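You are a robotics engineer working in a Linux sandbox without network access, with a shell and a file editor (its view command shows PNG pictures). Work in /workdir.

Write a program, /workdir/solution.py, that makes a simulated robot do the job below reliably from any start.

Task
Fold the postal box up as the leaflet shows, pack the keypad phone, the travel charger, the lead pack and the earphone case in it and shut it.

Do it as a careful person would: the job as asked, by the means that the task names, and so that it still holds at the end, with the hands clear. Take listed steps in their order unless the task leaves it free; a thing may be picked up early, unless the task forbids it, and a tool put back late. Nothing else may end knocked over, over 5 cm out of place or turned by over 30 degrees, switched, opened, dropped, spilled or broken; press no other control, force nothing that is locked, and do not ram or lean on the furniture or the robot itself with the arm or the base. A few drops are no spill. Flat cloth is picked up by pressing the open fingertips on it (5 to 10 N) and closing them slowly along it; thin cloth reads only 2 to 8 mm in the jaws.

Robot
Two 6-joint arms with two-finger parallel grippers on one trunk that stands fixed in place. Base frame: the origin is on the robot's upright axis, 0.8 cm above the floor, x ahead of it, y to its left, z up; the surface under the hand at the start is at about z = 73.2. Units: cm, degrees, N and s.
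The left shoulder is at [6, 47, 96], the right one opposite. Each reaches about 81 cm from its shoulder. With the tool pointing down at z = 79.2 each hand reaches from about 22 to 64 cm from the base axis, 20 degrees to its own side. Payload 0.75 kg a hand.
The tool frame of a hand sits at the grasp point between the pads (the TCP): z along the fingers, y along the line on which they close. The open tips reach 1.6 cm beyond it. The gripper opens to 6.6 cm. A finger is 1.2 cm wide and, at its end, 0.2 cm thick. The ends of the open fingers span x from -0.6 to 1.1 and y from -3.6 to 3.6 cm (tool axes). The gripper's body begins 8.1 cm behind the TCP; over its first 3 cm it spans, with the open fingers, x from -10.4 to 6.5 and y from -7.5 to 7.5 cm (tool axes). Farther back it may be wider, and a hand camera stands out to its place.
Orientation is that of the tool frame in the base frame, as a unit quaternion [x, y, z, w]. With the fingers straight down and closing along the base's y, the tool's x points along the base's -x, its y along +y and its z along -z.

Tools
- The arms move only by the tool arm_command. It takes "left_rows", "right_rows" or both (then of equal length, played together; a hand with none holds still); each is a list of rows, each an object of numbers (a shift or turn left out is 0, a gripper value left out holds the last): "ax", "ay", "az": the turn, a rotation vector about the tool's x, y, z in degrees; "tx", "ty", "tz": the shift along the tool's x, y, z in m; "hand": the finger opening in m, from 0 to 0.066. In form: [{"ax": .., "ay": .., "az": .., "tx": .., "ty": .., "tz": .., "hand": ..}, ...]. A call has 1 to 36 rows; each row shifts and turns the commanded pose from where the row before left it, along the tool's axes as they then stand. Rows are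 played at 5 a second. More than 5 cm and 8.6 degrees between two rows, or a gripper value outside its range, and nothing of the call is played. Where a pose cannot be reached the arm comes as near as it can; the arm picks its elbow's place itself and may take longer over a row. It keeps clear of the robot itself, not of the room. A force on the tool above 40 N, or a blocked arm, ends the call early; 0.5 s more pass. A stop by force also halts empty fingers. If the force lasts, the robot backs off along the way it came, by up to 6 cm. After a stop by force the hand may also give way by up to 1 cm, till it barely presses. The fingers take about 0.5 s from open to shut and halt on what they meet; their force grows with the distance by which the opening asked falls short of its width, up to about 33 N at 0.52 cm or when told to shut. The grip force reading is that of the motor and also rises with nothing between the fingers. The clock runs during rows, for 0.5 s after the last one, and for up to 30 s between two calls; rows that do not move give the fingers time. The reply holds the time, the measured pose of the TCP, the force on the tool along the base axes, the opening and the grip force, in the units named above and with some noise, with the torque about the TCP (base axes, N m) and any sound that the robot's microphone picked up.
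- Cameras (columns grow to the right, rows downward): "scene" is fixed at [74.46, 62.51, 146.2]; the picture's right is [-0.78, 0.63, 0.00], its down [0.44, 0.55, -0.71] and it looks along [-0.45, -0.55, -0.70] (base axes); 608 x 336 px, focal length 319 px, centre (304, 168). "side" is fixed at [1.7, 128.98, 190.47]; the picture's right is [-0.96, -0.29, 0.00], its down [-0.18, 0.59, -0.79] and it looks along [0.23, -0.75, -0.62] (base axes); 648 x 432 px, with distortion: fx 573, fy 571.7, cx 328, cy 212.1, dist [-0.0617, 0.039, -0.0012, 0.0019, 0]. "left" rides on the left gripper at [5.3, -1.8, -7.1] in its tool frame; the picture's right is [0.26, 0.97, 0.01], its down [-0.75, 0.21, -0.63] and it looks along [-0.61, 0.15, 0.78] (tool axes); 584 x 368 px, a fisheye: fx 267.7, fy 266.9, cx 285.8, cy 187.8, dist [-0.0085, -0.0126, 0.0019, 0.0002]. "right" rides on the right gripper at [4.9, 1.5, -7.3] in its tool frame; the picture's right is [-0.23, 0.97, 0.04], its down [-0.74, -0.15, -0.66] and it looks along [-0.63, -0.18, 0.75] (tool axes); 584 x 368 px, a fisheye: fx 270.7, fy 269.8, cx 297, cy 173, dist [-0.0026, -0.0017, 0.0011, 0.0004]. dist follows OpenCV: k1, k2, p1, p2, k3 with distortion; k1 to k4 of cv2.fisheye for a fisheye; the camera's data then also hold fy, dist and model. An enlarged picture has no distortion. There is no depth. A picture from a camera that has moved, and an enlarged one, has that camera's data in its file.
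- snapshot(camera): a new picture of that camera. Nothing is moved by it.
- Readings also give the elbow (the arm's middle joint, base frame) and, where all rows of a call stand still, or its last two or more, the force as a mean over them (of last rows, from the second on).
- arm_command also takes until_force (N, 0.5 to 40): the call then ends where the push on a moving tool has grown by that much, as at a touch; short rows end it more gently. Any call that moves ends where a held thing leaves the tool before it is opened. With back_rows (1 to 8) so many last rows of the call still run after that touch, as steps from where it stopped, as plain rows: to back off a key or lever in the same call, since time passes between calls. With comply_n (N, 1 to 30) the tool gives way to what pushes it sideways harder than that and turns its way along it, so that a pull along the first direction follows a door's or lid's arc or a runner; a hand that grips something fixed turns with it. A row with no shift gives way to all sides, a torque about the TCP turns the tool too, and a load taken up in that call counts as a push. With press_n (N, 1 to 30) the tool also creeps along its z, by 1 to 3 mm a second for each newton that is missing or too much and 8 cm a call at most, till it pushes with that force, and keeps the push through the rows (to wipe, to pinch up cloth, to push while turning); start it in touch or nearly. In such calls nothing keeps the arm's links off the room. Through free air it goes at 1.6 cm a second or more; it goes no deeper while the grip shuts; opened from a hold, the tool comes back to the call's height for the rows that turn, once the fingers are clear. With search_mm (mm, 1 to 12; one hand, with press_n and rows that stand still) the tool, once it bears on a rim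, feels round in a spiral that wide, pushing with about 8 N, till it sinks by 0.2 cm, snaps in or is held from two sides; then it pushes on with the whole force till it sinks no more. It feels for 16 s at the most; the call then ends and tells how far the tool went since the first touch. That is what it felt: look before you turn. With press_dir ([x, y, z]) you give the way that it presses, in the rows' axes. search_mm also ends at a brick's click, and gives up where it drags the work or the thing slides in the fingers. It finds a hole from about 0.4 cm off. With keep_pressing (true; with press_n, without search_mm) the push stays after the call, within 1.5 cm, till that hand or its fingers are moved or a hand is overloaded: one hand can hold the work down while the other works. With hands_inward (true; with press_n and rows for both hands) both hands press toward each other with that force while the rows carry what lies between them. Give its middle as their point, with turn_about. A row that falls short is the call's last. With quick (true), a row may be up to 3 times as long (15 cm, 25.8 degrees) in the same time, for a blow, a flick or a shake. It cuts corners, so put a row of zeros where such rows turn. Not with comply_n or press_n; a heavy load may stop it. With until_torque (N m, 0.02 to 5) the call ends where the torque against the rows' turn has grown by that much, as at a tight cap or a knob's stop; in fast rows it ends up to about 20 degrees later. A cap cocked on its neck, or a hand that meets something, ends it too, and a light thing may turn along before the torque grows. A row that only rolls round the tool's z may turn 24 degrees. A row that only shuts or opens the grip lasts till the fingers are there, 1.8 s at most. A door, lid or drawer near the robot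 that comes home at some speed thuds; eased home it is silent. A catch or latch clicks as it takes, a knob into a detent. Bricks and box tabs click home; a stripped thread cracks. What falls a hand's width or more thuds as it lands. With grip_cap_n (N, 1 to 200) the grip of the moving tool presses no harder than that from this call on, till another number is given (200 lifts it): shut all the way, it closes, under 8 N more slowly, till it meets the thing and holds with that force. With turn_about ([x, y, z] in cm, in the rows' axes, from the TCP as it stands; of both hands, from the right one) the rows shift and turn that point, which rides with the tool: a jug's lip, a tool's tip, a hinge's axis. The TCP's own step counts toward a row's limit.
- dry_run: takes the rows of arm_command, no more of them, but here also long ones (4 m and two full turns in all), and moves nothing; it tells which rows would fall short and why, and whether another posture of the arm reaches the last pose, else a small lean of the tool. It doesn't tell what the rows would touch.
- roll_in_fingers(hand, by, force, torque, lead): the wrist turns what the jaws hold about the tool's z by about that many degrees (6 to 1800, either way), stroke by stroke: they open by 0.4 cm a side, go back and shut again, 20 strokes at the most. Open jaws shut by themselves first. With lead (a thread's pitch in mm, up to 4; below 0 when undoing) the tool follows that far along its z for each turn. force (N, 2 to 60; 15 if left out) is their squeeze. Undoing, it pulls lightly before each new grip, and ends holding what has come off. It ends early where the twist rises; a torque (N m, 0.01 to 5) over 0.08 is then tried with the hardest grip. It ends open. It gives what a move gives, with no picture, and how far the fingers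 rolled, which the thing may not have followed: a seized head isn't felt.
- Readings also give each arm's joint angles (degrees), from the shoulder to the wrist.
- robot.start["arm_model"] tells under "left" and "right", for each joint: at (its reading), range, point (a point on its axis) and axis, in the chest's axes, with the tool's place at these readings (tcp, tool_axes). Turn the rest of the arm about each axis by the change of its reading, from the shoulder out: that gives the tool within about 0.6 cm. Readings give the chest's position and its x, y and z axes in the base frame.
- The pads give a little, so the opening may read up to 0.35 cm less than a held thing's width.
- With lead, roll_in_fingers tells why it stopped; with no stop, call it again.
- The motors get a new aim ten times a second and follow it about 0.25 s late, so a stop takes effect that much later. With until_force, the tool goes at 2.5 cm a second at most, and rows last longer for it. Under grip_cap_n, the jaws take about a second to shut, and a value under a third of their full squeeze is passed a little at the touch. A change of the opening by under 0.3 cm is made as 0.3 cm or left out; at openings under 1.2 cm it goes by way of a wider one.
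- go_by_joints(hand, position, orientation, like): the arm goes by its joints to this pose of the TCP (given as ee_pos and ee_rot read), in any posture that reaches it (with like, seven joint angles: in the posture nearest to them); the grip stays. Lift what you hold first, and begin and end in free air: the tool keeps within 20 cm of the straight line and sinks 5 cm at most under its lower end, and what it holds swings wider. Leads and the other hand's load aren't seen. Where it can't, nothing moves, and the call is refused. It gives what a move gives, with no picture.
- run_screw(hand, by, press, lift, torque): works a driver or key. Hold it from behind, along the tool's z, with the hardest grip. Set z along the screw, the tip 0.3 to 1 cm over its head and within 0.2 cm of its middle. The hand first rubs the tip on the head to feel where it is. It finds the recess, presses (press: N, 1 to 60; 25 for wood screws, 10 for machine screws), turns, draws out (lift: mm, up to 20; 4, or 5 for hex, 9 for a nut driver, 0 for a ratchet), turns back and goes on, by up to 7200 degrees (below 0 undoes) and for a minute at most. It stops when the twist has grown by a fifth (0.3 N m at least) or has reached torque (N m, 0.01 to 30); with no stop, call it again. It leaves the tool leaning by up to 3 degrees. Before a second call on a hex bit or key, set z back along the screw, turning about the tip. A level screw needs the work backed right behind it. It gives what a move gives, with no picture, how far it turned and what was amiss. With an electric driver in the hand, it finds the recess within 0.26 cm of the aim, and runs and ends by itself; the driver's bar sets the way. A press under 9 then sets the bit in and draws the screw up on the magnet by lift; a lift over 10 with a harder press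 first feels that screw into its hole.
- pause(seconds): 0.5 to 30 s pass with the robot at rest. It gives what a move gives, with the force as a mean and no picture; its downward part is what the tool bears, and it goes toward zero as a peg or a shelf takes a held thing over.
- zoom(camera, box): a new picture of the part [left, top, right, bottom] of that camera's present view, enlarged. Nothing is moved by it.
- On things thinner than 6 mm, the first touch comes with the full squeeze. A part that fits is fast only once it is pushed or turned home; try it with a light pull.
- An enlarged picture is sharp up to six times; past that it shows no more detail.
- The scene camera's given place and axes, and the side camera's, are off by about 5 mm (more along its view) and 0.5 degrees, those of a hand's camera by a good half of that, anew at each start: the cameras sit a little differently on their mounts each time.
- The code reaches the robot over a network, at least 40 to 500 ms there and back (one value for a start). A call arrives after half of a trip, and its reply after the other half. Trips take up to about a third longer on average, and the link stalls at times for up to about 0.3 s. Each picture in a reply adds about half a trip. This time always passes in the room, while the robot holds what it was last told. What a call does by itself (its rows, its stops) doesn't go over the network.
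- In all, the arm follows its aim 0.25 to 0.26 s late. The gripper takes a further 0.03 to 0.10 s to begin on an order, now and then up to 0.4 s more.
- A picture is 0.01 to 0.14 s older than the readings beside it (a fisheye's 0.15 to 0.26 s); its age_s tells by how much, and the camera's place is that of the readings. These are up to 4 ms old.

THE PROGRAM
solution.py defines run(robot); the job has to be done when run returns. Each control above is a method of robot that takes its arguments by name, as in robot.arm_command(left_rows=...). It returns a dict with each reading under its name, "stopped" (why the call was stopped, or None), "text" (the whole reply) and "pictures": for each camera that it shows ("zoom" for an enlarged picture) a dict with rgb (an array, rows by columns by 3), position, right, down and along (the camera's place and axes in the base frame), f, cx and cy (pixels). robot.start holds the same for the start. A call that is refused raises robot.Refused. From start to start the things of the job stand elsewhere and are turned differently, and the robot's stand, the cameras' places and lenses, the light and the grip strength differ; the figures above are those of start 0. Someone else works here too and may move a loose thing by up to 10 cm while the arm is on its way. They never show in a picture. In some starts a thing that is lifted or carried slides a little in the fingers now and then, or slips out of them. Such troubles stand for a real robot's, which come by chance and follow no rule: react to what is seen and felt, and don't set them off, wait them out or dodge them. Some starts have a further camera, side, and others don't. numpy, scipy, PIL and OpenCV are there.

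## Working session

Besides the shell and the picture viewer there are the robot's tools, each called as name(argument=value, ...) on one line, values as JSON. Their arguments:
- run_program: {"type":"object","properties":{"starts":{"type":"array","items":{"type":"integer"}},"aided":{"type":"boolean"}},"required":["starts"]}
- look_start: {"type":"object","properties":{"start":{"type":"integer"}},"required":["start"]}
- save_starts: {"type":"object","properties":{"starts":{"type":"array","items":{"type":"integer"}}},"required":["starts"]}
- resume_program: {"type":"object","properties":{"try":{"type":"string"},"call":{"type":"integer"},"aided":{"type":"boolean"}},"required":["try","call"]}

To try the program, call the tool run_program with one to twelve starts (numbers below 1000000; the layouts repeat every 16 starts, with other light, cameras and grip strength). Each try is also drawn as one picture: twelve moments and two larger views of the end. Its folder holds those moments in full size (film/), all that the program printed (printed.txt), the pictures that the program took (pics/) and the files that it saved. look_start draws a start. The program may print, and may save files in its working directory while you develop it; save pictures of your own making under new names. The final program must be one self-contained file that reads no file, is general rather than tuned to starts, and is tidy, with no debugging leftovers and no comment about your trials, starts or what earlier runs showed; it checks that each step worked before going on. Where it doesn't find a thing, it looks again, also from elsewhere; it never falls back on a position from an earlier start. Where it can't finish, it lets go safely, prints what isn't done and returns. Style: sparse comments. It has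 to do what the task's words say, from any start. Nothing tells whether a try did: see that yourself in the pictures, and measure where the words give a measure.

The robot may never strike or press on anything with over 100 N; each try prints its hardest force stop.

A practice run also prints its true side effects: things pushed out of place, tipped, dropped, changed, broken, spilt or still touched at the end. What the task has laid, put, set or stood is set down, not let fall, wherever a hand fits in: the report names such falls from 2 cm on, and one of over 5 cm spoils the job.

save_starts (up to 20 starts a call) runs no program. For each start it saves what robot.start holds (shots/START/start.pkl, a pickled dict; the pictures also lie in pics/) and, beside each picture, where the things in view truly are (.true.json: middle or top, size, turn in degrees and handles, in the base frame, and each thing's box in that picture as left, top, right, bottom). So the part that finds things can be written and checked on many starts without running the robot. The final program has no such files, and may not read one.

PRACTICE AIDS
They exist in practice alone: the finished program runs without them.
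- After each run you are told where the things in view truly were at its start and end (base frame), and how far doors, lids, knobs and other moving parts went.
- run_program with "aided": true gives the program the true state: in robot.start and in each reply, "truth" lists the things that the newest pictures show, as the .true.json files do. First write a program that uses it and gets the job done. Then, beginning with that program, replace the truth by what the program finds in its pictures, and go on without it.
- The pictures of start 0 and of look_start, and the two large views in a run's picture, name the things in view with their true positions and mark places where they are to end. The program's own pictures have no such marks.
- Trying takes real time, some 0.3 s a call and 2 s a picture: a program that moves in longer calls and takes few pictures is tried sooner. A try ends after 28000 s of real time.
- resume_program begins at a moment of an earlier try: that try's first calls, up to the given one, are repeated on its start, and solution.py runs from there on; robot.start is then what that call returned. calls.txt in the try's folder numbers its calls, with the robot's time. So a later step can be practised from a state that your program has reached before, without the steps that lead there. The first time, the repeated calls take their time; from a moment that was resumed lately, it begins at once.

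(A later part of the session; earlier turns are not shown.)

View /tmp/e1.png

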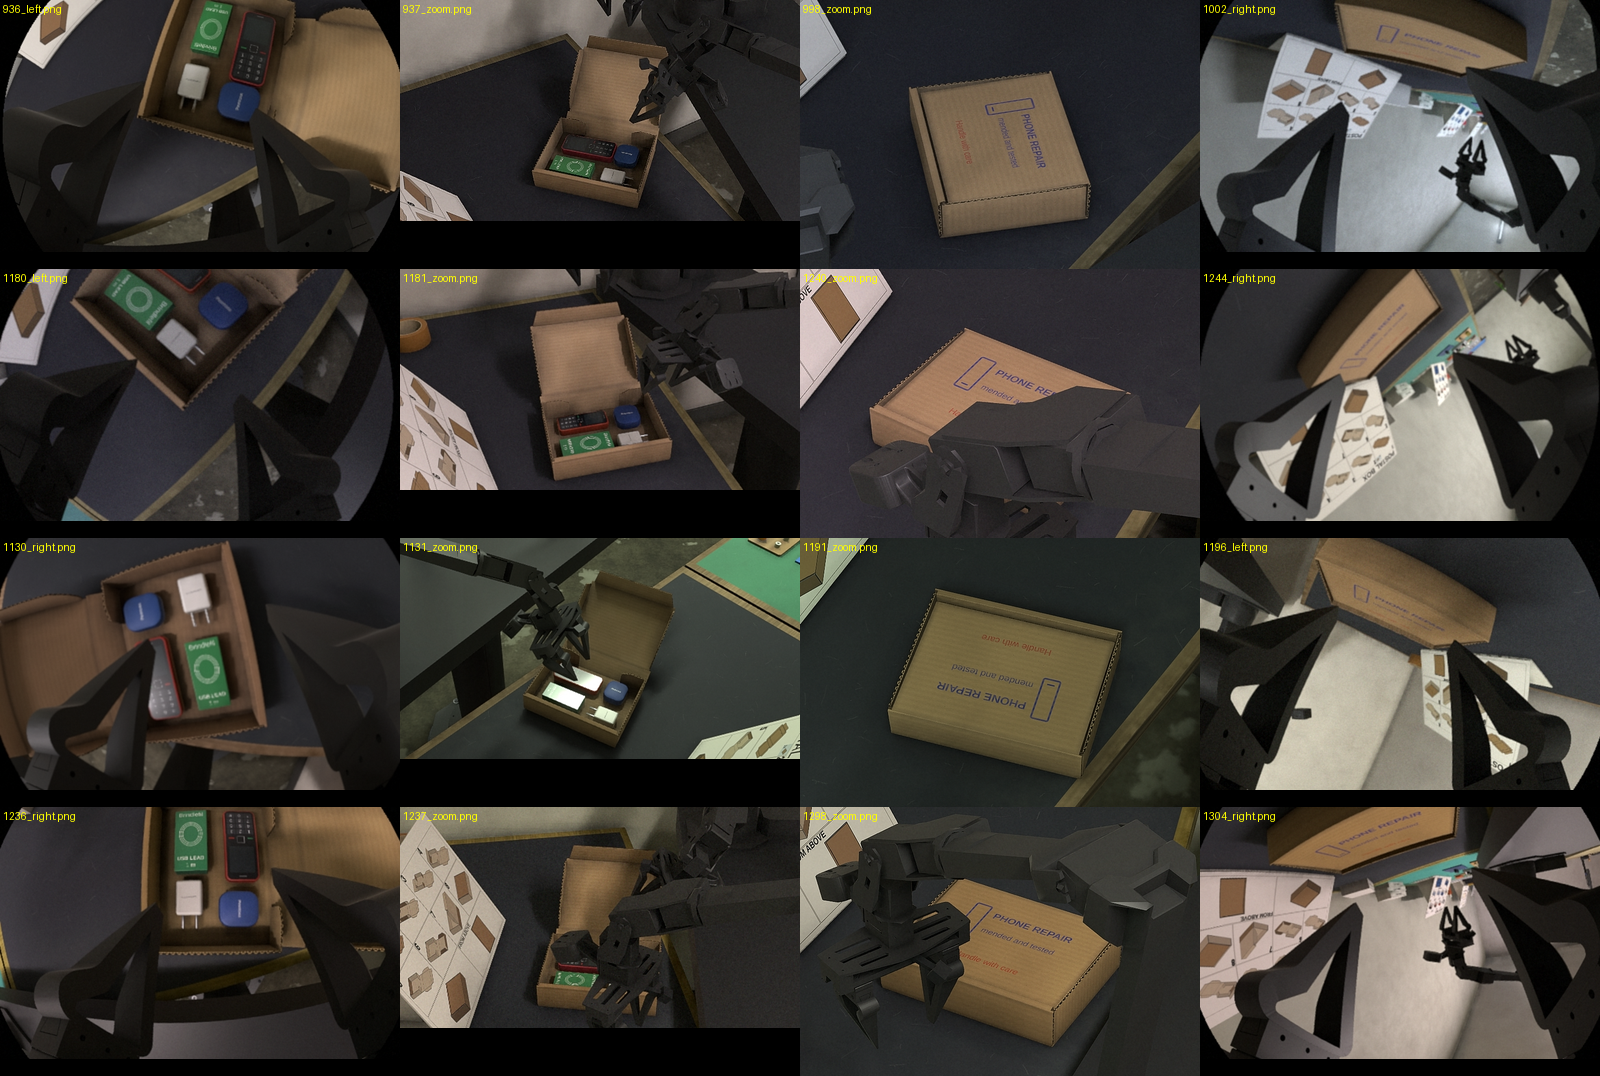

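View /tmp/e2.png

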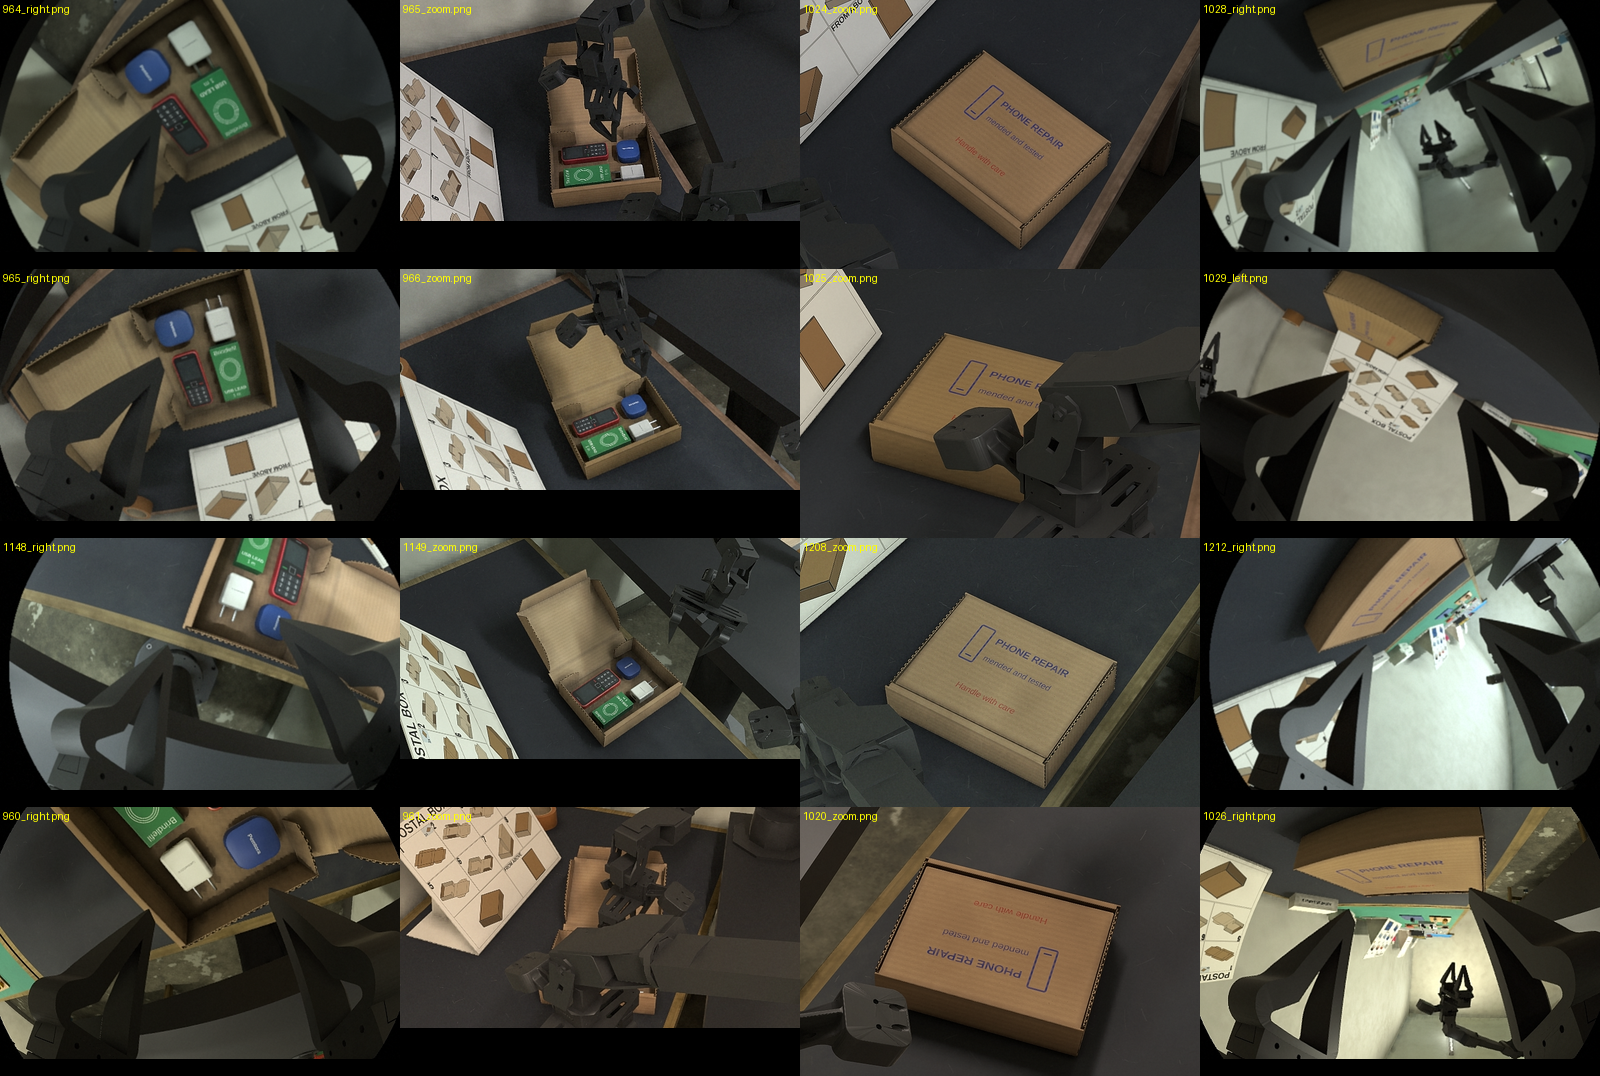

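run_program(starts=[1214,1215,1216,1217,1218,1219,1220,1221])

```text
start 1214: the program ran to its end; ended at 2438 s after 1482 calls; force stops 0; side effects: pk earphones was dropped, not set down; picture: runs/105_start1214/film.png
truly, at the start (base frame, cm): postal box middle [47.6, 4.5, 73.5], turned 165.0 degrees; keypad phone middle [43.6, 33.7, 74.2], turned 157.0 degrees; postal box inside top [47.6, 4.3, 73.6], turned 165.0 degrees; travel charger middle [32.0, -36.0, 74.5], turned -7.0 degrees; lead pack middle [55.1, 33.1, 74.3], turned 44.0 degrees; earphone case middle [56.2, -37.5, 74.5], turned 32.0 degrees; postal box right front ear middle [37.5, 18.9, 73.5], turned to -0.0 degrees (shut 90.0, open 0.0); postal box right side middle [34.5, 8.1, 73.5], turned to 0.0 degrees (shut 90.0, open 0.0); postal box front wall middle [50.6, 15.2, 73.5], turned to -0.0 degrees (shut 90.0, open 0.0); postal box wall top middle [51.3, 17.9, 73.5], turned to -0.0 degrees (shut 90.0, open 0.0); postal box inner wall middle [52.0, 20.5, 73.5], turned to -0.0 degrees (shut 90.0, open 0.0); postal box right back ear middle [31.6, -2.6, 73.5], turned to 0.0 degrees (shut 90.0, open 0.0); postal box back wall middle [44.7, -6.3, 73.5], turned to -0.0 degrees (shut 90.0, open 0.0); postal box right lid wing middle [29.7, -13.5, 73.5], turned to 0.0 degrees (shut 90.0, open 0.0); postal box left front ear middle [63.7, 11.7, 73.5], turned to -0.0 degrees (shut 90.0, open 0.0); postal box lid middle [41.9, -16.5, 73.5], turned to 0.0 degrees (shut 90.0, open 0.0)
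truly, at the end (base frame, cm): postal box middle [46.1, -9.1, 73.5], turned 167.0 degrees; keypad phone middle [49.3, -14.0, 74.5], turned -102.0 degrees; travel charger middle [43.6, -4.9, 76.2], turned 90.0 degrees; lead pack middle [51.4, -7.1, 74.6], turned 78.0 degrees; earphone case middle [39.5, -7.5, 74.8], turned -176.0 degrees; postal box back wall middle [44.1, -17.6, 76.0], turned to 88.1 degrees (shut 90.0, open 0.0); postal box left back ear middle [52.4, -19.1, 75.9], turned to 89.5 degrees (shut 90.0, open 0.0); postal box lid middle [45.9, -9.7, 78.2], turned to 93.4 degrees (shut 90.0, open 0.0); postal box right lid wing middle [35.7, -7.1, 76.3], turned to 94.4 degrees (shut 90.0, open 0.0); postal box right side middle [35.2, -6.6, 76.0], turned to 89.5 degrees (shut 90.0, open 0.0); postal box left lid wing middle [56.4, -11.9, 76.3], turned to 91.8 degrees (shut 90.0, open 0.0); postal box left side middle [56.9, -11.6, 76.0], turned to 90.4 degrees (shut 90.0, open 0.0); postal box wall top middle [48.0, -1.0, 78.5], turned to 80.1 degrees (shut 90.0, open 0.0); postal box lid flap middle [47.8, -1.8, 75.9], turned to 86.4 degrees (shut 90.0, open 0.0); postal box inner wall middle [47.9, -1.3, 76.1], turned to 98.9 degrees (shut 90.0, open 0.0); postal box front wall middle [48.1, -0.6, 76.0], turned to 89.5 degrees (shut 90.0, open 0.0)
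truly, parts that move: postal box right front ear turns from 90 (shut) to 0 (open) degrees: -0 at the start, -78.8 to 167.7 on the way, 89.6 at the end; postal box right side turns from 90 (shut) to 0 (open) degrees: 0 at the start, 0 to 161.1 on the way, 89.5 at the end; postal box front wall turns from 90 (shut) to 0 (open) degrees: -0 at the start, -0 to 90.8 on the way, 89.5 at the end; postal box wall top turns from 90 (shut) to 0 (open) degrees: -0 at the start, -0 to 98 on the way, 80.1 at the end; postal box inner wall turns from 90 (shut) to 0 (open) degrees: -0 at the start, -0.2 to 111.6 on the way, 98.9 at the end; postal box right back ear turns from 90 (shut) to 0 (open) degrees: 0 at the start, -78.7 to 172 on the way, 90.2 at the end; postal box back wall turns from 90 (shut) to 0 (open) degrees: -0 at the start, -0.1 to 91.1 on the way, 88.1 at the end; postal box right lid wing turns from 90 (shut) to 0 (open) degrees: 0 at the start, 0 to 169.4 on the way, 94.4 at the end
trying again: the earphone case has moved
trying again: the earphone case has moved
trying again: the earphone case has moved
trying again: the fingers do not get round the earphone case
trying again: the earphone case is not in the jaws
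trying again: the earphone case is not to be found
trying again: the earphone case is not to be found
the earphone case has moved

start 1215: the program ran to its end; ended at 1714 s after 1109 calls; force stops 0; side effects: none; picture: runs/105_start1215/film.png
truly, at the start (base frame, cm): postal box middle [41.8, 1.7, 73.6], turned -175.0 degrees; keypad phone middle [50.8, -39.0, 74.3], turned 10.0 degrees; postal box inside top [41.8, 1.6, 73.8], turned -175.0 degrees; travel charger middle [63.0, -38.6, 74.5], turned -13.0 degrees; lead pack middle [32.0, 31.6, 74.4], turned 36.0 degrees; earphone case middle [43.0, 35.3, 74.5], turned 10.0 degrees; postal box lid middle [43.7, -19.9, 73.6], turned to 0.0 degrees (shut 90.0, open 0.0); postal box right lid wing middle [31.1, -21.3, 73.6], turned to 0.0 degrees (shut 90.0, open 0.0); postal box inner wall middle [40.3, 18.3, 73.6], turned to -0.0 degrees (shut 90.0, open 0.0); postal box back wall middle [42.7, -9.3, 73.6], turned to -0.0 degrees (shut 90.0, open 0.0); postal box wall top middle [40.6, 15.6, 73.6], turned to -0.0 degrees (shut 90.0, open 0.0); postal box front wall middle [40.8, 12.8, 73.6], turned to -0.0 degrees (shut 90.0, open 0.0); postal box right back ear middle [29.2, -10.5, 73.6], turned to 0.0 degrees (shut 90.0, open 0.0); postal box lid flap middle [44.6, -30.0, 73.6], turned to 0.0 degrees (shut 90.0, open 0.0); postal box right front ear middle [27.2, 11.8, 73.6], turned to -0.0 degrees (shut 90.0, open 0.0); postal box left lid wing middle [56.2, -19.1, 73.6], turned to 0.0 degrees (shut 90.0, open 0.0)
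truly, at the end (base frame, cm): postal box middle [41.5, -1.6, 73.6], turned 170.0 degrees; keypad phone middle [44.8, -6.8, 74.6], turned -100.0 degrees; postal box inside top [41.4, -1.8, 73.8], turned 170.0 degrees; travel charger middle [36.9, 2.7, 74.8], turned -99.0 degrees; lead pack middle [46.3, 0.5, 74.7], turned 80.0 degrees; earphone case middle [34.9, -4.0, 74.8], turned 170.0 degrees; postal box back wall middle [39.9, -10.2, 76.1], turned to 88.4 degrees (shut 90.0, open 0.0); postal box right back ear middle [31.7, -8.3, 76.1], turned to 90.8 degrees (shut 90.0, open 0.0); postal box right front ear middle [34.8, 8.0, 76.1], turned to 89.6 degrees (shut 90.0, open 0.0); postal box left back ear middle [48.3, -11.3, 76.1], turned to 89.6 degrees (shut 90.0, open 0.0); postal box wall top middle [43.0, 6.6, 78.6], turned to 79.9 degrees (shut 90.0, open 0.0); postal box front wall middle [43.0, 6.9, 76.1], turned to 89.5 degrees (shut 90.0, open 0.0); postal box inner wall middle [42.9, 6.2, 76.3], turned to 99.1 degrees (shut 90.0, open 0.0); postal box lid flap middle [42.8, 5.8, 75.9], turned to 86.1 degrees (shut 90.0, open 0.0); postal box lid middle [41.4, -2.3, 78.2], turned to 93.9 degrees (shut 90.0, open 0.0); postal box right lid wing middle [30.8, -0.1, 76.3], turned to 87.9 degrees (shut 90.0, open 0.0)
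truly, parts that move: postal box lid turns from 90 (shut) to 0 (open) degrees: 0 at the start, -0.4 to 93.9 on the way, 93.9 at the end; postal box right lid wing turns from 90 (shut) to 0 (open) degrees: 0 at the start, 0 to 169.7 on the way, 87.9 at the end; postal box inner wall turns from 90 (shut) to 0 (open) degrees: -0 at the start, -0.6 to 111.2 on the way, 99.1 at the end; postal box back wall turns from 90 (shut) to 0 (open) degrees: -0 at the start, -0.1 to 91.4 on the way, 88.4 at the end; postal box wall top turns from 90 (shut) to 0 (open) degrees: -0 at the start, -0.6 to 97.9 on the way, 79.9 at the end; postal box front wall turns from 90 (shut) to 0 (open) degrees: -0 at the start, -0 to 90.7 on the way, 89.5 at the end; postal box right back ear turns from 90 (shut) to 0 (open) degrees: 0 at the start, -77.5 to 169.4 on the way, 90.8 at the end; postal box lid flap turns from 90 (shut) to 0 (open) degrees: 0 at the start, 0 to 127 on the way, 86.1 at the end

start 1216: the program ran to its end; ended at 1594 s after 1070 calls; force stops 0; side effects: none; picture: runs/105_start1216/film.png
truly, at the start (base frame, cm): postal box middle [42.2, -13.6, 73.3], turned -3.0 degrees; keypad phone middle [62.6, 30.7, 74.0], turned 178.0 degrees; postal box inside top [42.3, -13.4, 73.5], turned -3.0 degrees; travel charger middle [32.8, 31.3, 74.2], turned -72.0 degrees; lead pack middle [48.9, -38.0, 74.2], turned -176.0 degrees; earphone case middle [39.4, -38.6, 74.2], turned 81.0 degrees; postal box front wall middle [41.6, -24.7, 73.3], turned to -0.0 degrees (shut 90.0, open 0.0); postal box wall top middle [41.5, -27.5, 73.3], turned to -0.0 degrees (shut 90.0, open 0.0); postal box left front ear middle [28.0, -24.1, 73.3], turned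 to -0.0 degrees (shut 90.0, open 0.0); postal box inner wall middle [41.3, -30.2, 73.3], turned to -0.0 degrees (shut 90.0, open 0.0); postal box left side middle [28.6, -12.8, 73.3], turned to 0.0 degrees (shut 90.0, open 0.0); postal box left lid wing middle [30.9, 9.1, 73.3], turned to 0.0 degrees (shut 90.0, open 0.0); postal box lid middle [43.5, 8.1, 73.3], turned to 0.0 degrees (shut 90.0, open 0.0); postal box left back ear middle [29.3, -1.8, 73.3], turned to 0.0 degrees (shut 90.0, open 0.0); postal box back wall middle [42.9, -2.5, 73.3], turned to -0.0 degrees (shut 90.0, open 0.0); postal box right front ear middle [55.2, -25.6, 73.3], turned to -0.0 degrees (shut 90.0, open 0.0)
truly, at the end (base frame, cm): postal box middle [40.7, 4.7, 73.3], turned -31.0 degrees; keypad phone middle [40.1, 9.6, 74.3], turned -122.0 degrees; travel charger middle [42.9, 0.1, 74.5], turned 59.0 degrees; lead pack middle [35.2, 4.5, 74.5], turned 58.0 degrees; earphone case middle [47.7, 4.4, 74.5], turned -34.0 degrees; postal box left back ear middle [37.8, 16.1, 75.8], turned to 90.8 degrees (shut 90.0, open 0.0); postal box left lid wing middle [31.8, 10.5, 76.0], turned to 91.6 degrees (shut 90.0, open 0.0); postal box left side middle [31.2, 10.5, 75.8], turned to 89.6 degrees (shut 90.0, open 0.0); postal box back wall middle [45.2, 12.1, 75.8], turned to 88.7 degrees (shut 90.0, open 0.0); postal box lid middle [41.0, 5.2, 77.9], turned to 93.5 degrees (shut 90.0, open 0.0); postal box right front ear middle [43.4, -6.7, 75.8], turned to 89.6 degrees (shut 90.0, open 0.0); postal box wall top middle [36.4, -2.5, 78.3], turned to 80.1 degrees (shut 90.0, open 0.0); postal box front wall middle [36.2, -2.7, 75.8], turned to 89.5 degrees (shut 90.0, open 0.0); postal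 box inner wall middle [36.6, -2.1, 75.9], turned to 98.9 degrees (shut 90.0, open 0.0); postal box left front ear middle [29.4, 1.8, 75.8], turned to 89.6 degrees (shut 90.0, open 0.0); postal box lid flap middle [36.8, -1.8, 75.5], turned to 86.5 degrees (shut 90.0, open 0.0)
truly, parts that move: postal box front wall turns from 90 (shut) to 0 (open) degrees: -0 at the start, -0 to 90.9 on the way, 89.5 at the end; postal box wall top turns from 90 (shut) to 0 (open) degrees: -0 at the start, -0 to 97.9 on the way, 80.1 at the end; postal box left front ear turns from 90 (shut) to 0 (open) degrees: -0 at the start, -75.5 to 172 on the way, 89.6 at the end; postal box inner wall turns from 90 (shut) to 0 (open) degrees: -0 at the start, -0 to 110.9 on the way, 98.9 at the end; postal box left side turns from 90 (shut) to 0 (open) degrees: 0 at the start, 0 to 160.1 on the way, 89.6 at the end; postal box left lid wing turns from 90 (shut) to 0 (open) degrees: 0 at the start, 0 to 168.1 on the way, 91.6 at the end; postal box lid turns from 90 (shut) to 0 (open) degrees: 0 at the start, -0.7 to 93.5 on the way, 93.5 at the end; postal box left back ear turns from 90 (shut) to 0 (open) degrees: 0 at the start, -75.5 to 172 on the way, 90.8 at the end

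start 1217: the program ran to its end; ended at 2425 s after 1217 calls; force stops 0; side effects: none; picture: runs/105_start1217/film.png
truly, at the start (base frame, cm): postal box middle [44.1, -1.0, 75.1], turned -172.0 degrees; keypad phone middle [52.6, -42.3, 75.7], turned -91.0 degrees; postal box inside top [44.2, -1.2, 75.2], turned -172.0 degrees; travel charger middle [38.2, 28.1, 76.0], turned 116.0 degrees; lead pack middle [28.1, 26.5, 75.9], turned -83.0 degrees; earphone case middle [67.6, -35.4, 75.9], turned -66.0 degrees; postal box right lid wing middle [34.6, -24.5, 75.1], turned to 0.0 degrees (shut 90.0, open 0.0); postal box right back ear middle [32.2, -13.8, 75.1], turned to 0.0 degrees (shut 90.0, open 0.0); postal box lid middle [47.1, -22.5, 75.1], turned to 0.0 degrees (shut 90.0, open 0.0); postal box back wall middle [45.6, -12.0, 75.1], turned to -0.0 degrees (shut 90.0, open 0.0); postal box right front ear middle [29.2, 8.3, 75.1], turned to -0.0 degrees (shut 90.0, open 0.0); postal box wall top middle [42.3, 12.8, 75.1], turned to -0.0 degrees (shut 90.0, open 0.0); postal box front wall middle [42.7, 10.0, 75.1], turned to -0.0 degrees (shut 90.0, open 0.0); postal box inner wall middle [41.9, 15.5, 75.1], turned to -0.0 degrees (shut 90.0, open 0.0); postal box lid flap middle [48.4, -32.6, 75.1], turned to 0.0 degrees (shut 90.0, open 0.0); postal box right side middle [30.7, -2.8, 75.1], turned to 0.0 degrees (shut 90.0, open 0.0)
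truly, at the end (base frame, cm): postal box middle [46.1, 1.4, 75.1], turned 156.0 degrees; keypad phone middle [47.9, -4.1, 76.0], turned 67.0 degrees; postal box inside top [46.0, 1.3, 75.2], turned 156.0 degrees; travel charger middle [42.7, 6.7, 76.3], turned -114.0 degrees; lead pack middle [51.0, 2.2, 76.2], turned 66.0 degrees; postal box right side middle [35.9, 5.9, 77.6], turned to 89.8 degrees (shut 90.0, open 0.0); postal box right lid wing middle [36.4, 5.2, 77.8], turned to 98.3 degrees (shut 90.0, open 0.0); postal box wall top middle [49.5, 9.1, 80.1], turned to 80.1 degrees (shut 90.0, open 0.0); postal box back wall middle [42.6, -6.6, 77.6], turned to 87.6 degrees (shut 90.0, open 0.0); postal box front wall middle [49.6, 9.4, 77.6], turned to 89.5 degrees (shut 90.0, open 0.0); postal box left back ear middle [50.4, -9.6, 77.5], turned to 89.5 degrees (shut 90.0, open 0.0); postal box inner wall middle [49.3, 8.7, 77.7], turned to 98.9 degrees (shut 90.0, open 0.0); postal box lid flap middle [49.1, 8.3, 77.3], turned to 85.0 degrees (shut 90.0, open 0.0); postal box right back ear middle [35.0, -2.8, 77.5], turned to 89.4 degrees (shut 90.0, open 0.0); postal box lid middle [45.8, 0.8, 79.7], turned to 94.7 degrees (shut 90.0, open 0.0); postal box left lid wing middle [55.6, -3.3, 77.7], turned to 92.8 degrees (shut 90.0, open 0.0)
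truly, parts that move: postal box right lid wing turns from 90 (shut) to 0 (open) degrees: 0 at the start, 0 to 172 on the way, 98.3 at the end; postal box right back ear turns from 90 (shut) to 0 (open) degrees: 0 at the start, -78.9 to 170.4 on the way, 89.4 at the end; postal box lid turns from 90 (shut) to 0 (open) degrees: 0 at the start, -0.4 to 94.7 on the way, 94.7 at the end; postal box back wall turns from 90 (shut) to 0 (open) degrees: -0 at the start, -0.5 to 90.6 on the way, 87.6 at the end; postal box right front ear turns from 90 (shut) to 0 (open) degrees: -0 at the start, -78.9 to 172 on the way, 89.6 at the end; postal box wall top turns from 90 (shut) to 0 (open) degrees: -0 at the start, -2.1 to 99 on the way, 80.1 at the end; postal box front wall turns from 90 (shut) to 0 (open) degrees: -0 at the start, -0 to 91.3 on the way, 89.5 at the end; postal box inner wall turns from 90 (shut) to 0 (open) degrees: -0 at the start, -1.9 to 110.2 on the way, 98.9 at the end
trying again: the wing+ does not come up
trying again: the wing+ does not come up
trying again: the wing+ does not come up
trying again: the box has moved

start 1218: the program ran to its end; ended at 1544 s after 1032 calls; force stops 0; side effects: none; picture: runs/105_start1218/film.png
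truly, at the start (base frame, cm): postal box middle [38.7, -1.3, 74.0], turned 140.0 degrees; keypad phone middle [38.5, 40.2, 74.7], turned -29.0 degrees; postal box inside top [38.6, -1.5, 74.1], turned 140.0 degrees; travel charger middle [25.7, 26.3, 74.9], turned -51.0 degrees; lead pack middle [52.4, -27.7, 74.8], turned -64.0 degrees; earphone case middle [60.1, -41.7, 74.9], turned 87.0 degrees; postal box right front ear middle [35.5, 16.0, 74.0], turned to -0.0 degrees (shut 90.0, open 0.0); postal box left back ear middle [42.0, -18.6, 74.0], turned to 0.0 degrees (shut 90.0, open 0.0); postal box wall top middle [47.7, 9.3, 74.0], turned to -0.0 degrees (shut 90.0, open 0.0); postal box front wall middle [45.9, 7.2, 74.0], turned to -0.0 degrees (shut 90.0, open 0.0); postal box back wall middle [31.5, -9.8, 74.0], turned to -0.0 degrees (shut 90.0, open 0.0); postal box inner wall middle [49.4, 11.4, 74.0], turned to -0.0 degrees (shut 90.0, open 0.0); postal box left side middle [49.1, -10.1, 74.0], turned to 0.0 degrees (shut 90.0, open 0.0); postal box right side middle [28.3, 7.4, 74.0], turned to 0.0 degrees (shut 90.0, open 0.0); postal box left lid wing middle [34.1, -26.3, 74.0], turned to 0.0 degrees (shut 90.0, open 0.0); postal box lid middle [24.7, -18.0, 74.0], turned to -0.0 degrees (shut 90.0, open 0.0)
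truly, at the end (base frame, cm): postal box middle [37.2, -1.3, 74.0], turned 172.0 degrees; postal box inside top [37.2, -1.5, 74.1], turned 172.0 degrees; lead pack middle [42.2, 0.9, 75.1], turned 83.0 degrees; earphone case middle [30.6, -4.2, 75.2], turned 172.0 degrees; postal box back wall middle [36.0, -10.0, 76.5], turned to 87.5 degrees (shut 90.0, open 0.0); postal box right back ear middle [27.8, -8.4, 76.5], turned to 89.4 degrees (shut 90.0, open 0.0); postal box wall top middle [38.4, 7.0, 79.0], turned to 80.7 degrees (shut 90.0, open 0.0); postal box front wall middle [38.4, 7.3, 76.5], turned to 89.5 degrees (shut 90.0, open 0.0); postal box inner wall middle [38.3, 6.6, 76.6], turned to 98.4 degrees (shut 90.0, open 0.0); postal box lid flap middle [38.3, 6.1, 76.6], turned to 86.2 degrees (shut 90.0, open 0.0); postal box lid middle [37.1, -2.0, 78.7], turned to 93.5 degrees (shut 90.0, open 0.0); postal box right lid wing middle [26.6, -0.3, 76.8], turned to 91.2 degrees (shut 90.0, open 0.0); postal box left lid wing middle [47.7, -3.2, 76.8], turned to 92.5 degrees (shut 90.0, open 0.0); postal box right side middle [26.2, 0.2, 76.5], turned to 89.6 degrees (shut 90.0, open 0.0); label carton middle [67.6, 43.9, 76.3], turned -87.0 degrees; postal box left side middle [48.3, -2.9, 76.5], turned to 90.0 degrees (shut 90.0, open 0.0)
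truly, parts that move: postal box right front ear turns from 90 (shut) to 0 (open) degrees: -0 at the start, -78.9 to 166.3 on the way, 89.6 at the end; postal box left back ear turns from 90 (shut) to 0 (open) degrees: 0 at the start, -78.9 to 169.4 on the way, 89.4 at the end; postal box wall top turns from 90 (shut) to 0 (open) degrees: -0 at the start, -1.1 to 98 on the way, 80.7 at the end; postal box front wall turns from 90 (shut) to 0 (open) degrees: -0 at the start, -0 to 90.7 on the way, 89.5 at the end; postal box back wall turns from 90 (shut) to 0 (open) degrees: -0 at the start, -0.7 to 90.6 on the way, 87.5 at the end; postal box inner wall turns from 90 (shut) to 0 (open) degrees: -0 at the start, -0.8 to 111 on the way, 98.4 at the end; postal box left side turns from 90 (shut) to 0 (open) degrees: 0 at the start, 0 to 161.6 on the way, 90 at the end; postal box right side turns from 90 (shut) to 0 (open) degrees: 0 at the start, 0 to 161.2 on the way, 89.6 at the end

start 1219: the program ran to its end; ended at 1605 s after 1123 calls; force stops 0; side effects: none; picture: runs/105_start1219/film.png
truly, at the start (base frame, cm): postal box middle [38.6, 10.2, 75.1], turned -179.0 degrees; keypad phone middle [59.2, 43.2, 75.8], turned -23.0 degrees; postal box inside top [38.6, 10.0, 75.2], turned -179.0 degrees; travel charger middle [59.5, -24.5, 76.0], turned -156.0 degrees; lead pack middle [44.8, 36.4, 75.9], turned 133.0 degrees; earphone case middle [61.3, -39.0, 75.9], turned 76.0 degrees; postal box front wall middle [38.5, 21.3, 75.1], turned to -0.0 degrees (shut 90.0, open 0.0); postal box wall top middle [38.5, 24.1, 75.1], turned to -0.0 degrees (shut 90.0, open 0.0); postal box inner wall middle [38.4, 26.9, 75.1], turned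 to -0.0 degrees (shut 90.0, open 0.0); postal box right front ear middle [24.9, 21.3, 75.1], turned to -0.0 degrees (shut 90.0, open 0.0); postal box left front ear middle [52.1, 21.6, 75.1], turned to -0.0 degrees (shut 90.0, open 0.0); postal box right side middle [25.0, 10.1, 75.1], turned to 0.0 degrees (shut 90.0, open 0.0); postal box left side middle [52.2, 10.4, 75.1], turned to 0.0 degrees (shut 90.0, open 0.0); postal box right lid wing middle [26.3, -12.0, 75.1], turned to 0.0 degrees (shut 90.0, open 0.0); postal box back wall middle [38.8, -0.9, 75.1], turned to -0.0 degrees (shut 90.0, open 0.0); postal box right back ear middle [25.2, -1.0, 75.1], turned to 0.0 degrees (shut 90.0, open 0.0)
truly, at the end (base frame, cm): postal box middle [44.0, -2.5, 75.1], turned 163.0 degrees; keypad phone middle [45.9, -7.5, 76.1], turned -106.0 degrees; postal box inside top [43.9, -2.7, 75.2], turned 163.0 degrees; travel charger middle [39.9, 1.9, 76.3], turned 73.0 degrees; lead pack middle [49.4, -1.0, 76.2], turned 74.0 degrees; earphone case middle [37.0, -4.7, 76.2], turned 163.0 degrees; postal box back wall middle [41.4, -10.9, 77.5], turned to 87.6 degrees (shut 90.0, open 0.0); postal box right back ear middle [33.5, -8.1, 77.5], turned to 89.4 degrees (shut 90.0, open 0.0); postal box right front ear middle [38.5, 7.8, 77.5], turned to 89.6 degrees (shut 90.0, open 0.0); postal box left back ear middle [49.6, -13.0, 77.5], turned to 89.4 degrees (shut 90.0, open 0.0); postal box wall top middle [46.4, 5.4, 80.0], turned to 80.0 degrees (shut 90.0, open 0.0); postal box front wall middle [46.5, 5.8, 77.5], turned to 89.5 degrees (shut 90.0, open 0.0); postal box inner wall middle [46.3, 5.1, 77.7], turned to 99.0 degrees (shut 90.0, open 0.0); postal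 box lid flap middle [46.1, 4.6, 77.3], turned to 85.0 degrees (shut 90.0, open 0.0); postal box lid middle [43.8, -3.2, 79.6], turned to 94.7 degrees (shut 90.0, open 0.0); postal box right side middle [33.3, 0.7, 77.5], turned to 89.6 degrees (shut 90.0, open 0.0)
truly, parts that move: postal box front wall turns from 90 (shut) to 0 (open) degrees: -0 at the start, -0 to 90.8 on the way, 89.5 at the end; postal box wall top turns from 90 (shut) to 0 (open) degrees: -0 at the start, -0 to 98 on the way, 80 at the end; postal box inner wall turns from 90 (shut) to 0 (open) degrees: -0 at the start, -0 to 106.6 on the way, 99 at the end; postal box right front ear turns from 90 (shut) to 0 (open) degrees: -0 at the start, -78.4 to 172 on the way, 89.6 at the end; postal box left front ear turns from 90 (shut) to 0 (open) degrees: -0 at the start, -78.9 to 166.4 on the way, 89.6 at the end; postal box right side turns from 90 (shut) to 0 (open) degrees: 0 at the start, 0 to 161 on the way, 89.6 at the end; postal box left side turns from 90 (shut) to 0 (open) degrees: 0 at the start, 0 to 161.6 on the way, 90.1 at the end; postal box right lid wing turns from 90 (shut) to 0 (open) degrees: 0 at the start, 0 to 172 on the way, 92.5 at the end

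start 1220: the program ran to its end; ended at 1719 s after 1118 calls; force stops 0; side effects: none; picture: runs/105_start1220/film.png
truly, at the start (base frame, cm): postal box middle [31.4, -5.3, 74.6], turned 155.0 degrees; keypad phone middle [34.4, 35.5, 75.2], turned 55.0 degrees; postal box inside top [31.3, -5.4, 74.7], turned 155.0 degrees; travel charger middle [45.7, -45.8, 75.5], turned 134.0 degrees; lead pack middle [48.8, -36.0, 75.5], turned 154.0 degrees; earphone case middle [48.8, 23.0, 75.5], turned -8.0 degrees; postal box left lid wing middle [33.5, -30.6, 74.6], turned to 0.0 degrees (shut 90.0, open 0.0); postal box left back ear middle [39.0, -21.0, 74.6], turned to 0.0 degrees (shut 90.0, open 0.0); postal box right front ear middle [23.8, 10.7, 74.6], turned to -0.0 degrees (shut 90.0, open 0.0); postal box front wall middle [36.1, 4.8, 74.6], turned to -0.0 degrees (shut 90.0, open 0.0); postal box left side middle [43.7, -11.0, 74.6], turned to 0.0 degrees (shut 90.0, open 0.0); postal box wall top middle [37.2, 7.4, 74.6], turned to -0.0 degrees (shut 90.0, open 0.0); postal box right side middle [19.0, 0.5, 74.6], turned to 0.0 degrees (shut 90.0, open 0.0); postal box inner wall middle [38.4, 9.8, 74.6], turned to -0.0 degrees (shut 90.0, open 0.0); postal box lid middle [22.2, -25.0, 74.6], turned to -0.0 degrees (shut 90.0, open 0.0); postal box back wall middle [26.7, -15.3, 74.6], turned to -0.0 degrees (shut 90.0, open 0.0)
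truly, at the end (base frame, cm): postal box middle [33.8, 1.3, 74.6], turned -177.0 degrees; keypad phone middle [37.5, -3.1, 75.5], turned -87.0 degrees; travel charger middle [28.5, 4.1, 75.8], turned -87.0 degrees; lead pack middle [38.1, 4.3, 75.8], turned 92.0 degrees; earphone case middle [28.2, -3.0, 75.8], turned -178.0 degrees; postal box wall top middle [33.3, 9.6, 79.5], turned to 80.4 degrees (shut 90.0, open 0.0); postal box front wall middle [33.3, 9.9, 77.0], turned to 89.5 degrees (shut 90.0, open 0.0); postal box inner wall middle [33.3, 9.2, 77.2], turned to 98.7 degrees (shut 90.0, open 0.0); postal box lid flap middle [33.4, 8.8, 76.8], turned to 85.0 degrees (shut 90.0, open 0.0); postal box right front ear middle [25.1, 9.2, 77.0], turned to 89.6 degrees (shut 90.0, open 0.0); postal box left front ear middle [41.6, 10.0, 77.0], turned to 89.6 degrees (shut 90.0, open 0.0); postal box back wall middle [34.2, -7.5, 77.0], turned to 87.6 degrees (shut 90.0, open 0.0); postal box right back ear middle [25.8, -7.5, 77.0], turned to 89.4 degrees (shut 90.0, open 0.0); postal box left back ear middle [42.6, -6.6, 77.0], turned to 89.4 degrees (shut 90.0, open 0.0); postal box lid middle [33.8, 0.6, 79.1], turned to 94.7 degrees (shut 90.0, open 0.0); label carton middle [66.5, 41.8, 76.6], turned -129.0 degrees
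truly, parts that move: postal box left lid wing turns from 90 (shut) to 0 (open) degrees: 0 at the start, 0 to 170.4 on the way, 90.4 at the end; postal box left back ear turns from 90 (shut) to 0 (open) degrees: 0 at the start, -78.9 to 170.5 on the way, 89.4 at the end; postal box right front ear turns from 90 (shut) to 0 (open) degrees: -0 at the start, -69.8 to 172 on the way, 89.6 at the end; postal box front wall turns from 90 (shut) to 0 (open) degrees: -0 at the start, -0 to 90.9 on the way, 89.5 at the end; postal box left side turns from 90 (shut) to 0 (open) degrees: 0 at the start, 0 to 161.3 on the way, 89.7 at the end; postal box wall top turns from 90 (shut) to 0 (open) degrees: -0 at the start, -0 to 98.3 on the way, 80.4 at the end; postal box right side turns from 90 (shut) to 0 (open) degrees: 0 at the start, 0 to 159.7 on the way, 89.6 at the end; postal box inner wall turns from 90 (shut) to 0 (open) degrees: -0 at the start, -0 to 111 on the way, 98.7 at the end

start 1221: the program ran to its end; ended at 1570 s after 1073 calls; force stops 0; side effects: none; picture: runs/105_start1221/film.png
truly, at the start (base frame, cm): postal box middle [49.4, -2.6, 74.7], turned 180.0 degrees; keypad phone middle [35.5, 27.1, 75.3], turned 24.0 degrees; postal box inside top [49.4, -2.7, 74.8], turned 180.0 degrees; travel charger middle [37.9, -43.6, 75.6], turned -73.0 degrees; lead pack middle [49.2, 28.9, 75.6], turned 150.0 degrees; earphone case middle [64.8, -39.0, 75.6], turned -144.0 degrees; postal box lid flap middle [49.2, -34.4, 74.7], turned to 0.0 degrees (shut 90.0, open 0.0); postal box lid middle [49.3, -24.3, 74.7], turned to 0.0 degrees (shut 90.0, open 0.0); postal box right lid wing middle [36.7, -24.5, 74.7], turned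 to 0.0 degrees (shut 90.0, open 0.0); postal box back wall middle [49.4, -13.7, 74.7], turned to -0.0 degrees (shut 90.0, open 0.0); postal box right front ear middle [35.9, 8.8, 74.7], turned to -0.0 degrees (shut 90.0, open 0.0); postal box left lid wing middle [61.9, -24.7, 74.7], turned to 0.0 degrees (shut 90.0, open 0.0); postal box right back ear middle [35.8, -13.5, 74.7], turned to 0.0 degrees (shut 90.0, open 0.0); postal box right side middle [35.8, -2.4, 74.7], turned to 0.0 degrees (shut 90.0, open 0.0); postal box front wall middle [49.5, 8.6, 74.7], turned to -0.0 degrees (shut 90.0, open 0.0); postal box wall top middle [49.6, 11.4, 74.7], turned to -0.0 degrees (shut 90.0, open 0.0)
truly, at the end (base frame, cm): postal box middle [42.0, 0.2, 74.7], turned -2.0 degrees; travel charger middle [48.6, -3.2, 75.9], turned -92.0 degrees; lead pack middle [38.1, -2.3, 75.9], turned -92.0 degrees; postal box left back ear middle [33.9, 8.7, 77.1], turned to 91.3 degrees (shut 90.0, open 0.0); postal box wall top middle [41.8, -8.1, 79.7], turned to 79.0 degrees (shut 90.0, open 0.0); postal box front wall middle [41.8, -8.4, 77.1], turned to 89.5 degrees (shut 90.0, open 0.0); postal box back wall middle [42.3, 8.9, 77.1], turned to 88.9 degrees (shut 90.0, open 0.0); postal box inner wall middle [41.8, -7.7, 77.3], turned to 100.0 degrees (shut 90.0, open 0.0); postal box lid flap middle [41.8, -7.3, 76.9], turned to 86.5 degrees (shut 90.0, open 0.0); postal box right front ear middle [50.0, -8.3, 77.2], turned to 89.6 degrees (shut 90.0, open 0.0); postal box left lid wing middle [31.3, 0.9, 77.3], turned to 87.9 degrees (shut 90.0, open 0.0); postal box left side middle [30.9, 0.5, 77.1], turned to 89.6 degrees (shut 90.0, open 0.0); postal box lid middle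 [42.1, 0.8, 79.2], turned to 93.5 degrees (shut 90.0, open 0.0)
truly, parts that move: postal box lid flap turns from 90 (shut) to 0 (open) degrees: 0 at the start, 0 to 124.5 on the way, 86.5 at the end; postal box lid turns from 90 (shut) to 0 (open) degrees: 0 at the start, -0.4 to 93.5 on the way, 93.5 at the end; postal box right lid wing turns from 90 (shut) to 0 (open) degrees: 0 at the start, 0 to 165.9 on the way, 87.9 at the end; postal box back wall turns from 90 (shut) to 0 (open) degrees: -0 at the start, -0.5 to 90.5 on the way, 88.9 at the end; postal box right front ear turns from 90 (shut) to 0 (open) degrees: -0 at the start, -78.6 to 170.8 on the way, 89.6 at the end; postal box left lid wing turns from 90 (shut) to 0 (open) degrees: 0 at the start, 0 to 168.2 on the way, 87.9 at the end; postal box right back ear turns from 90 (shut) to 0 (open) degrees: 0 at the start, -78.5 to 171.6 on the way, 91.2 at the end; postal box right side turns from 90 (shut) to 0 (open) degrees: 0 at the start, 0 to 161.1 on the way, 89.6 at the end
```

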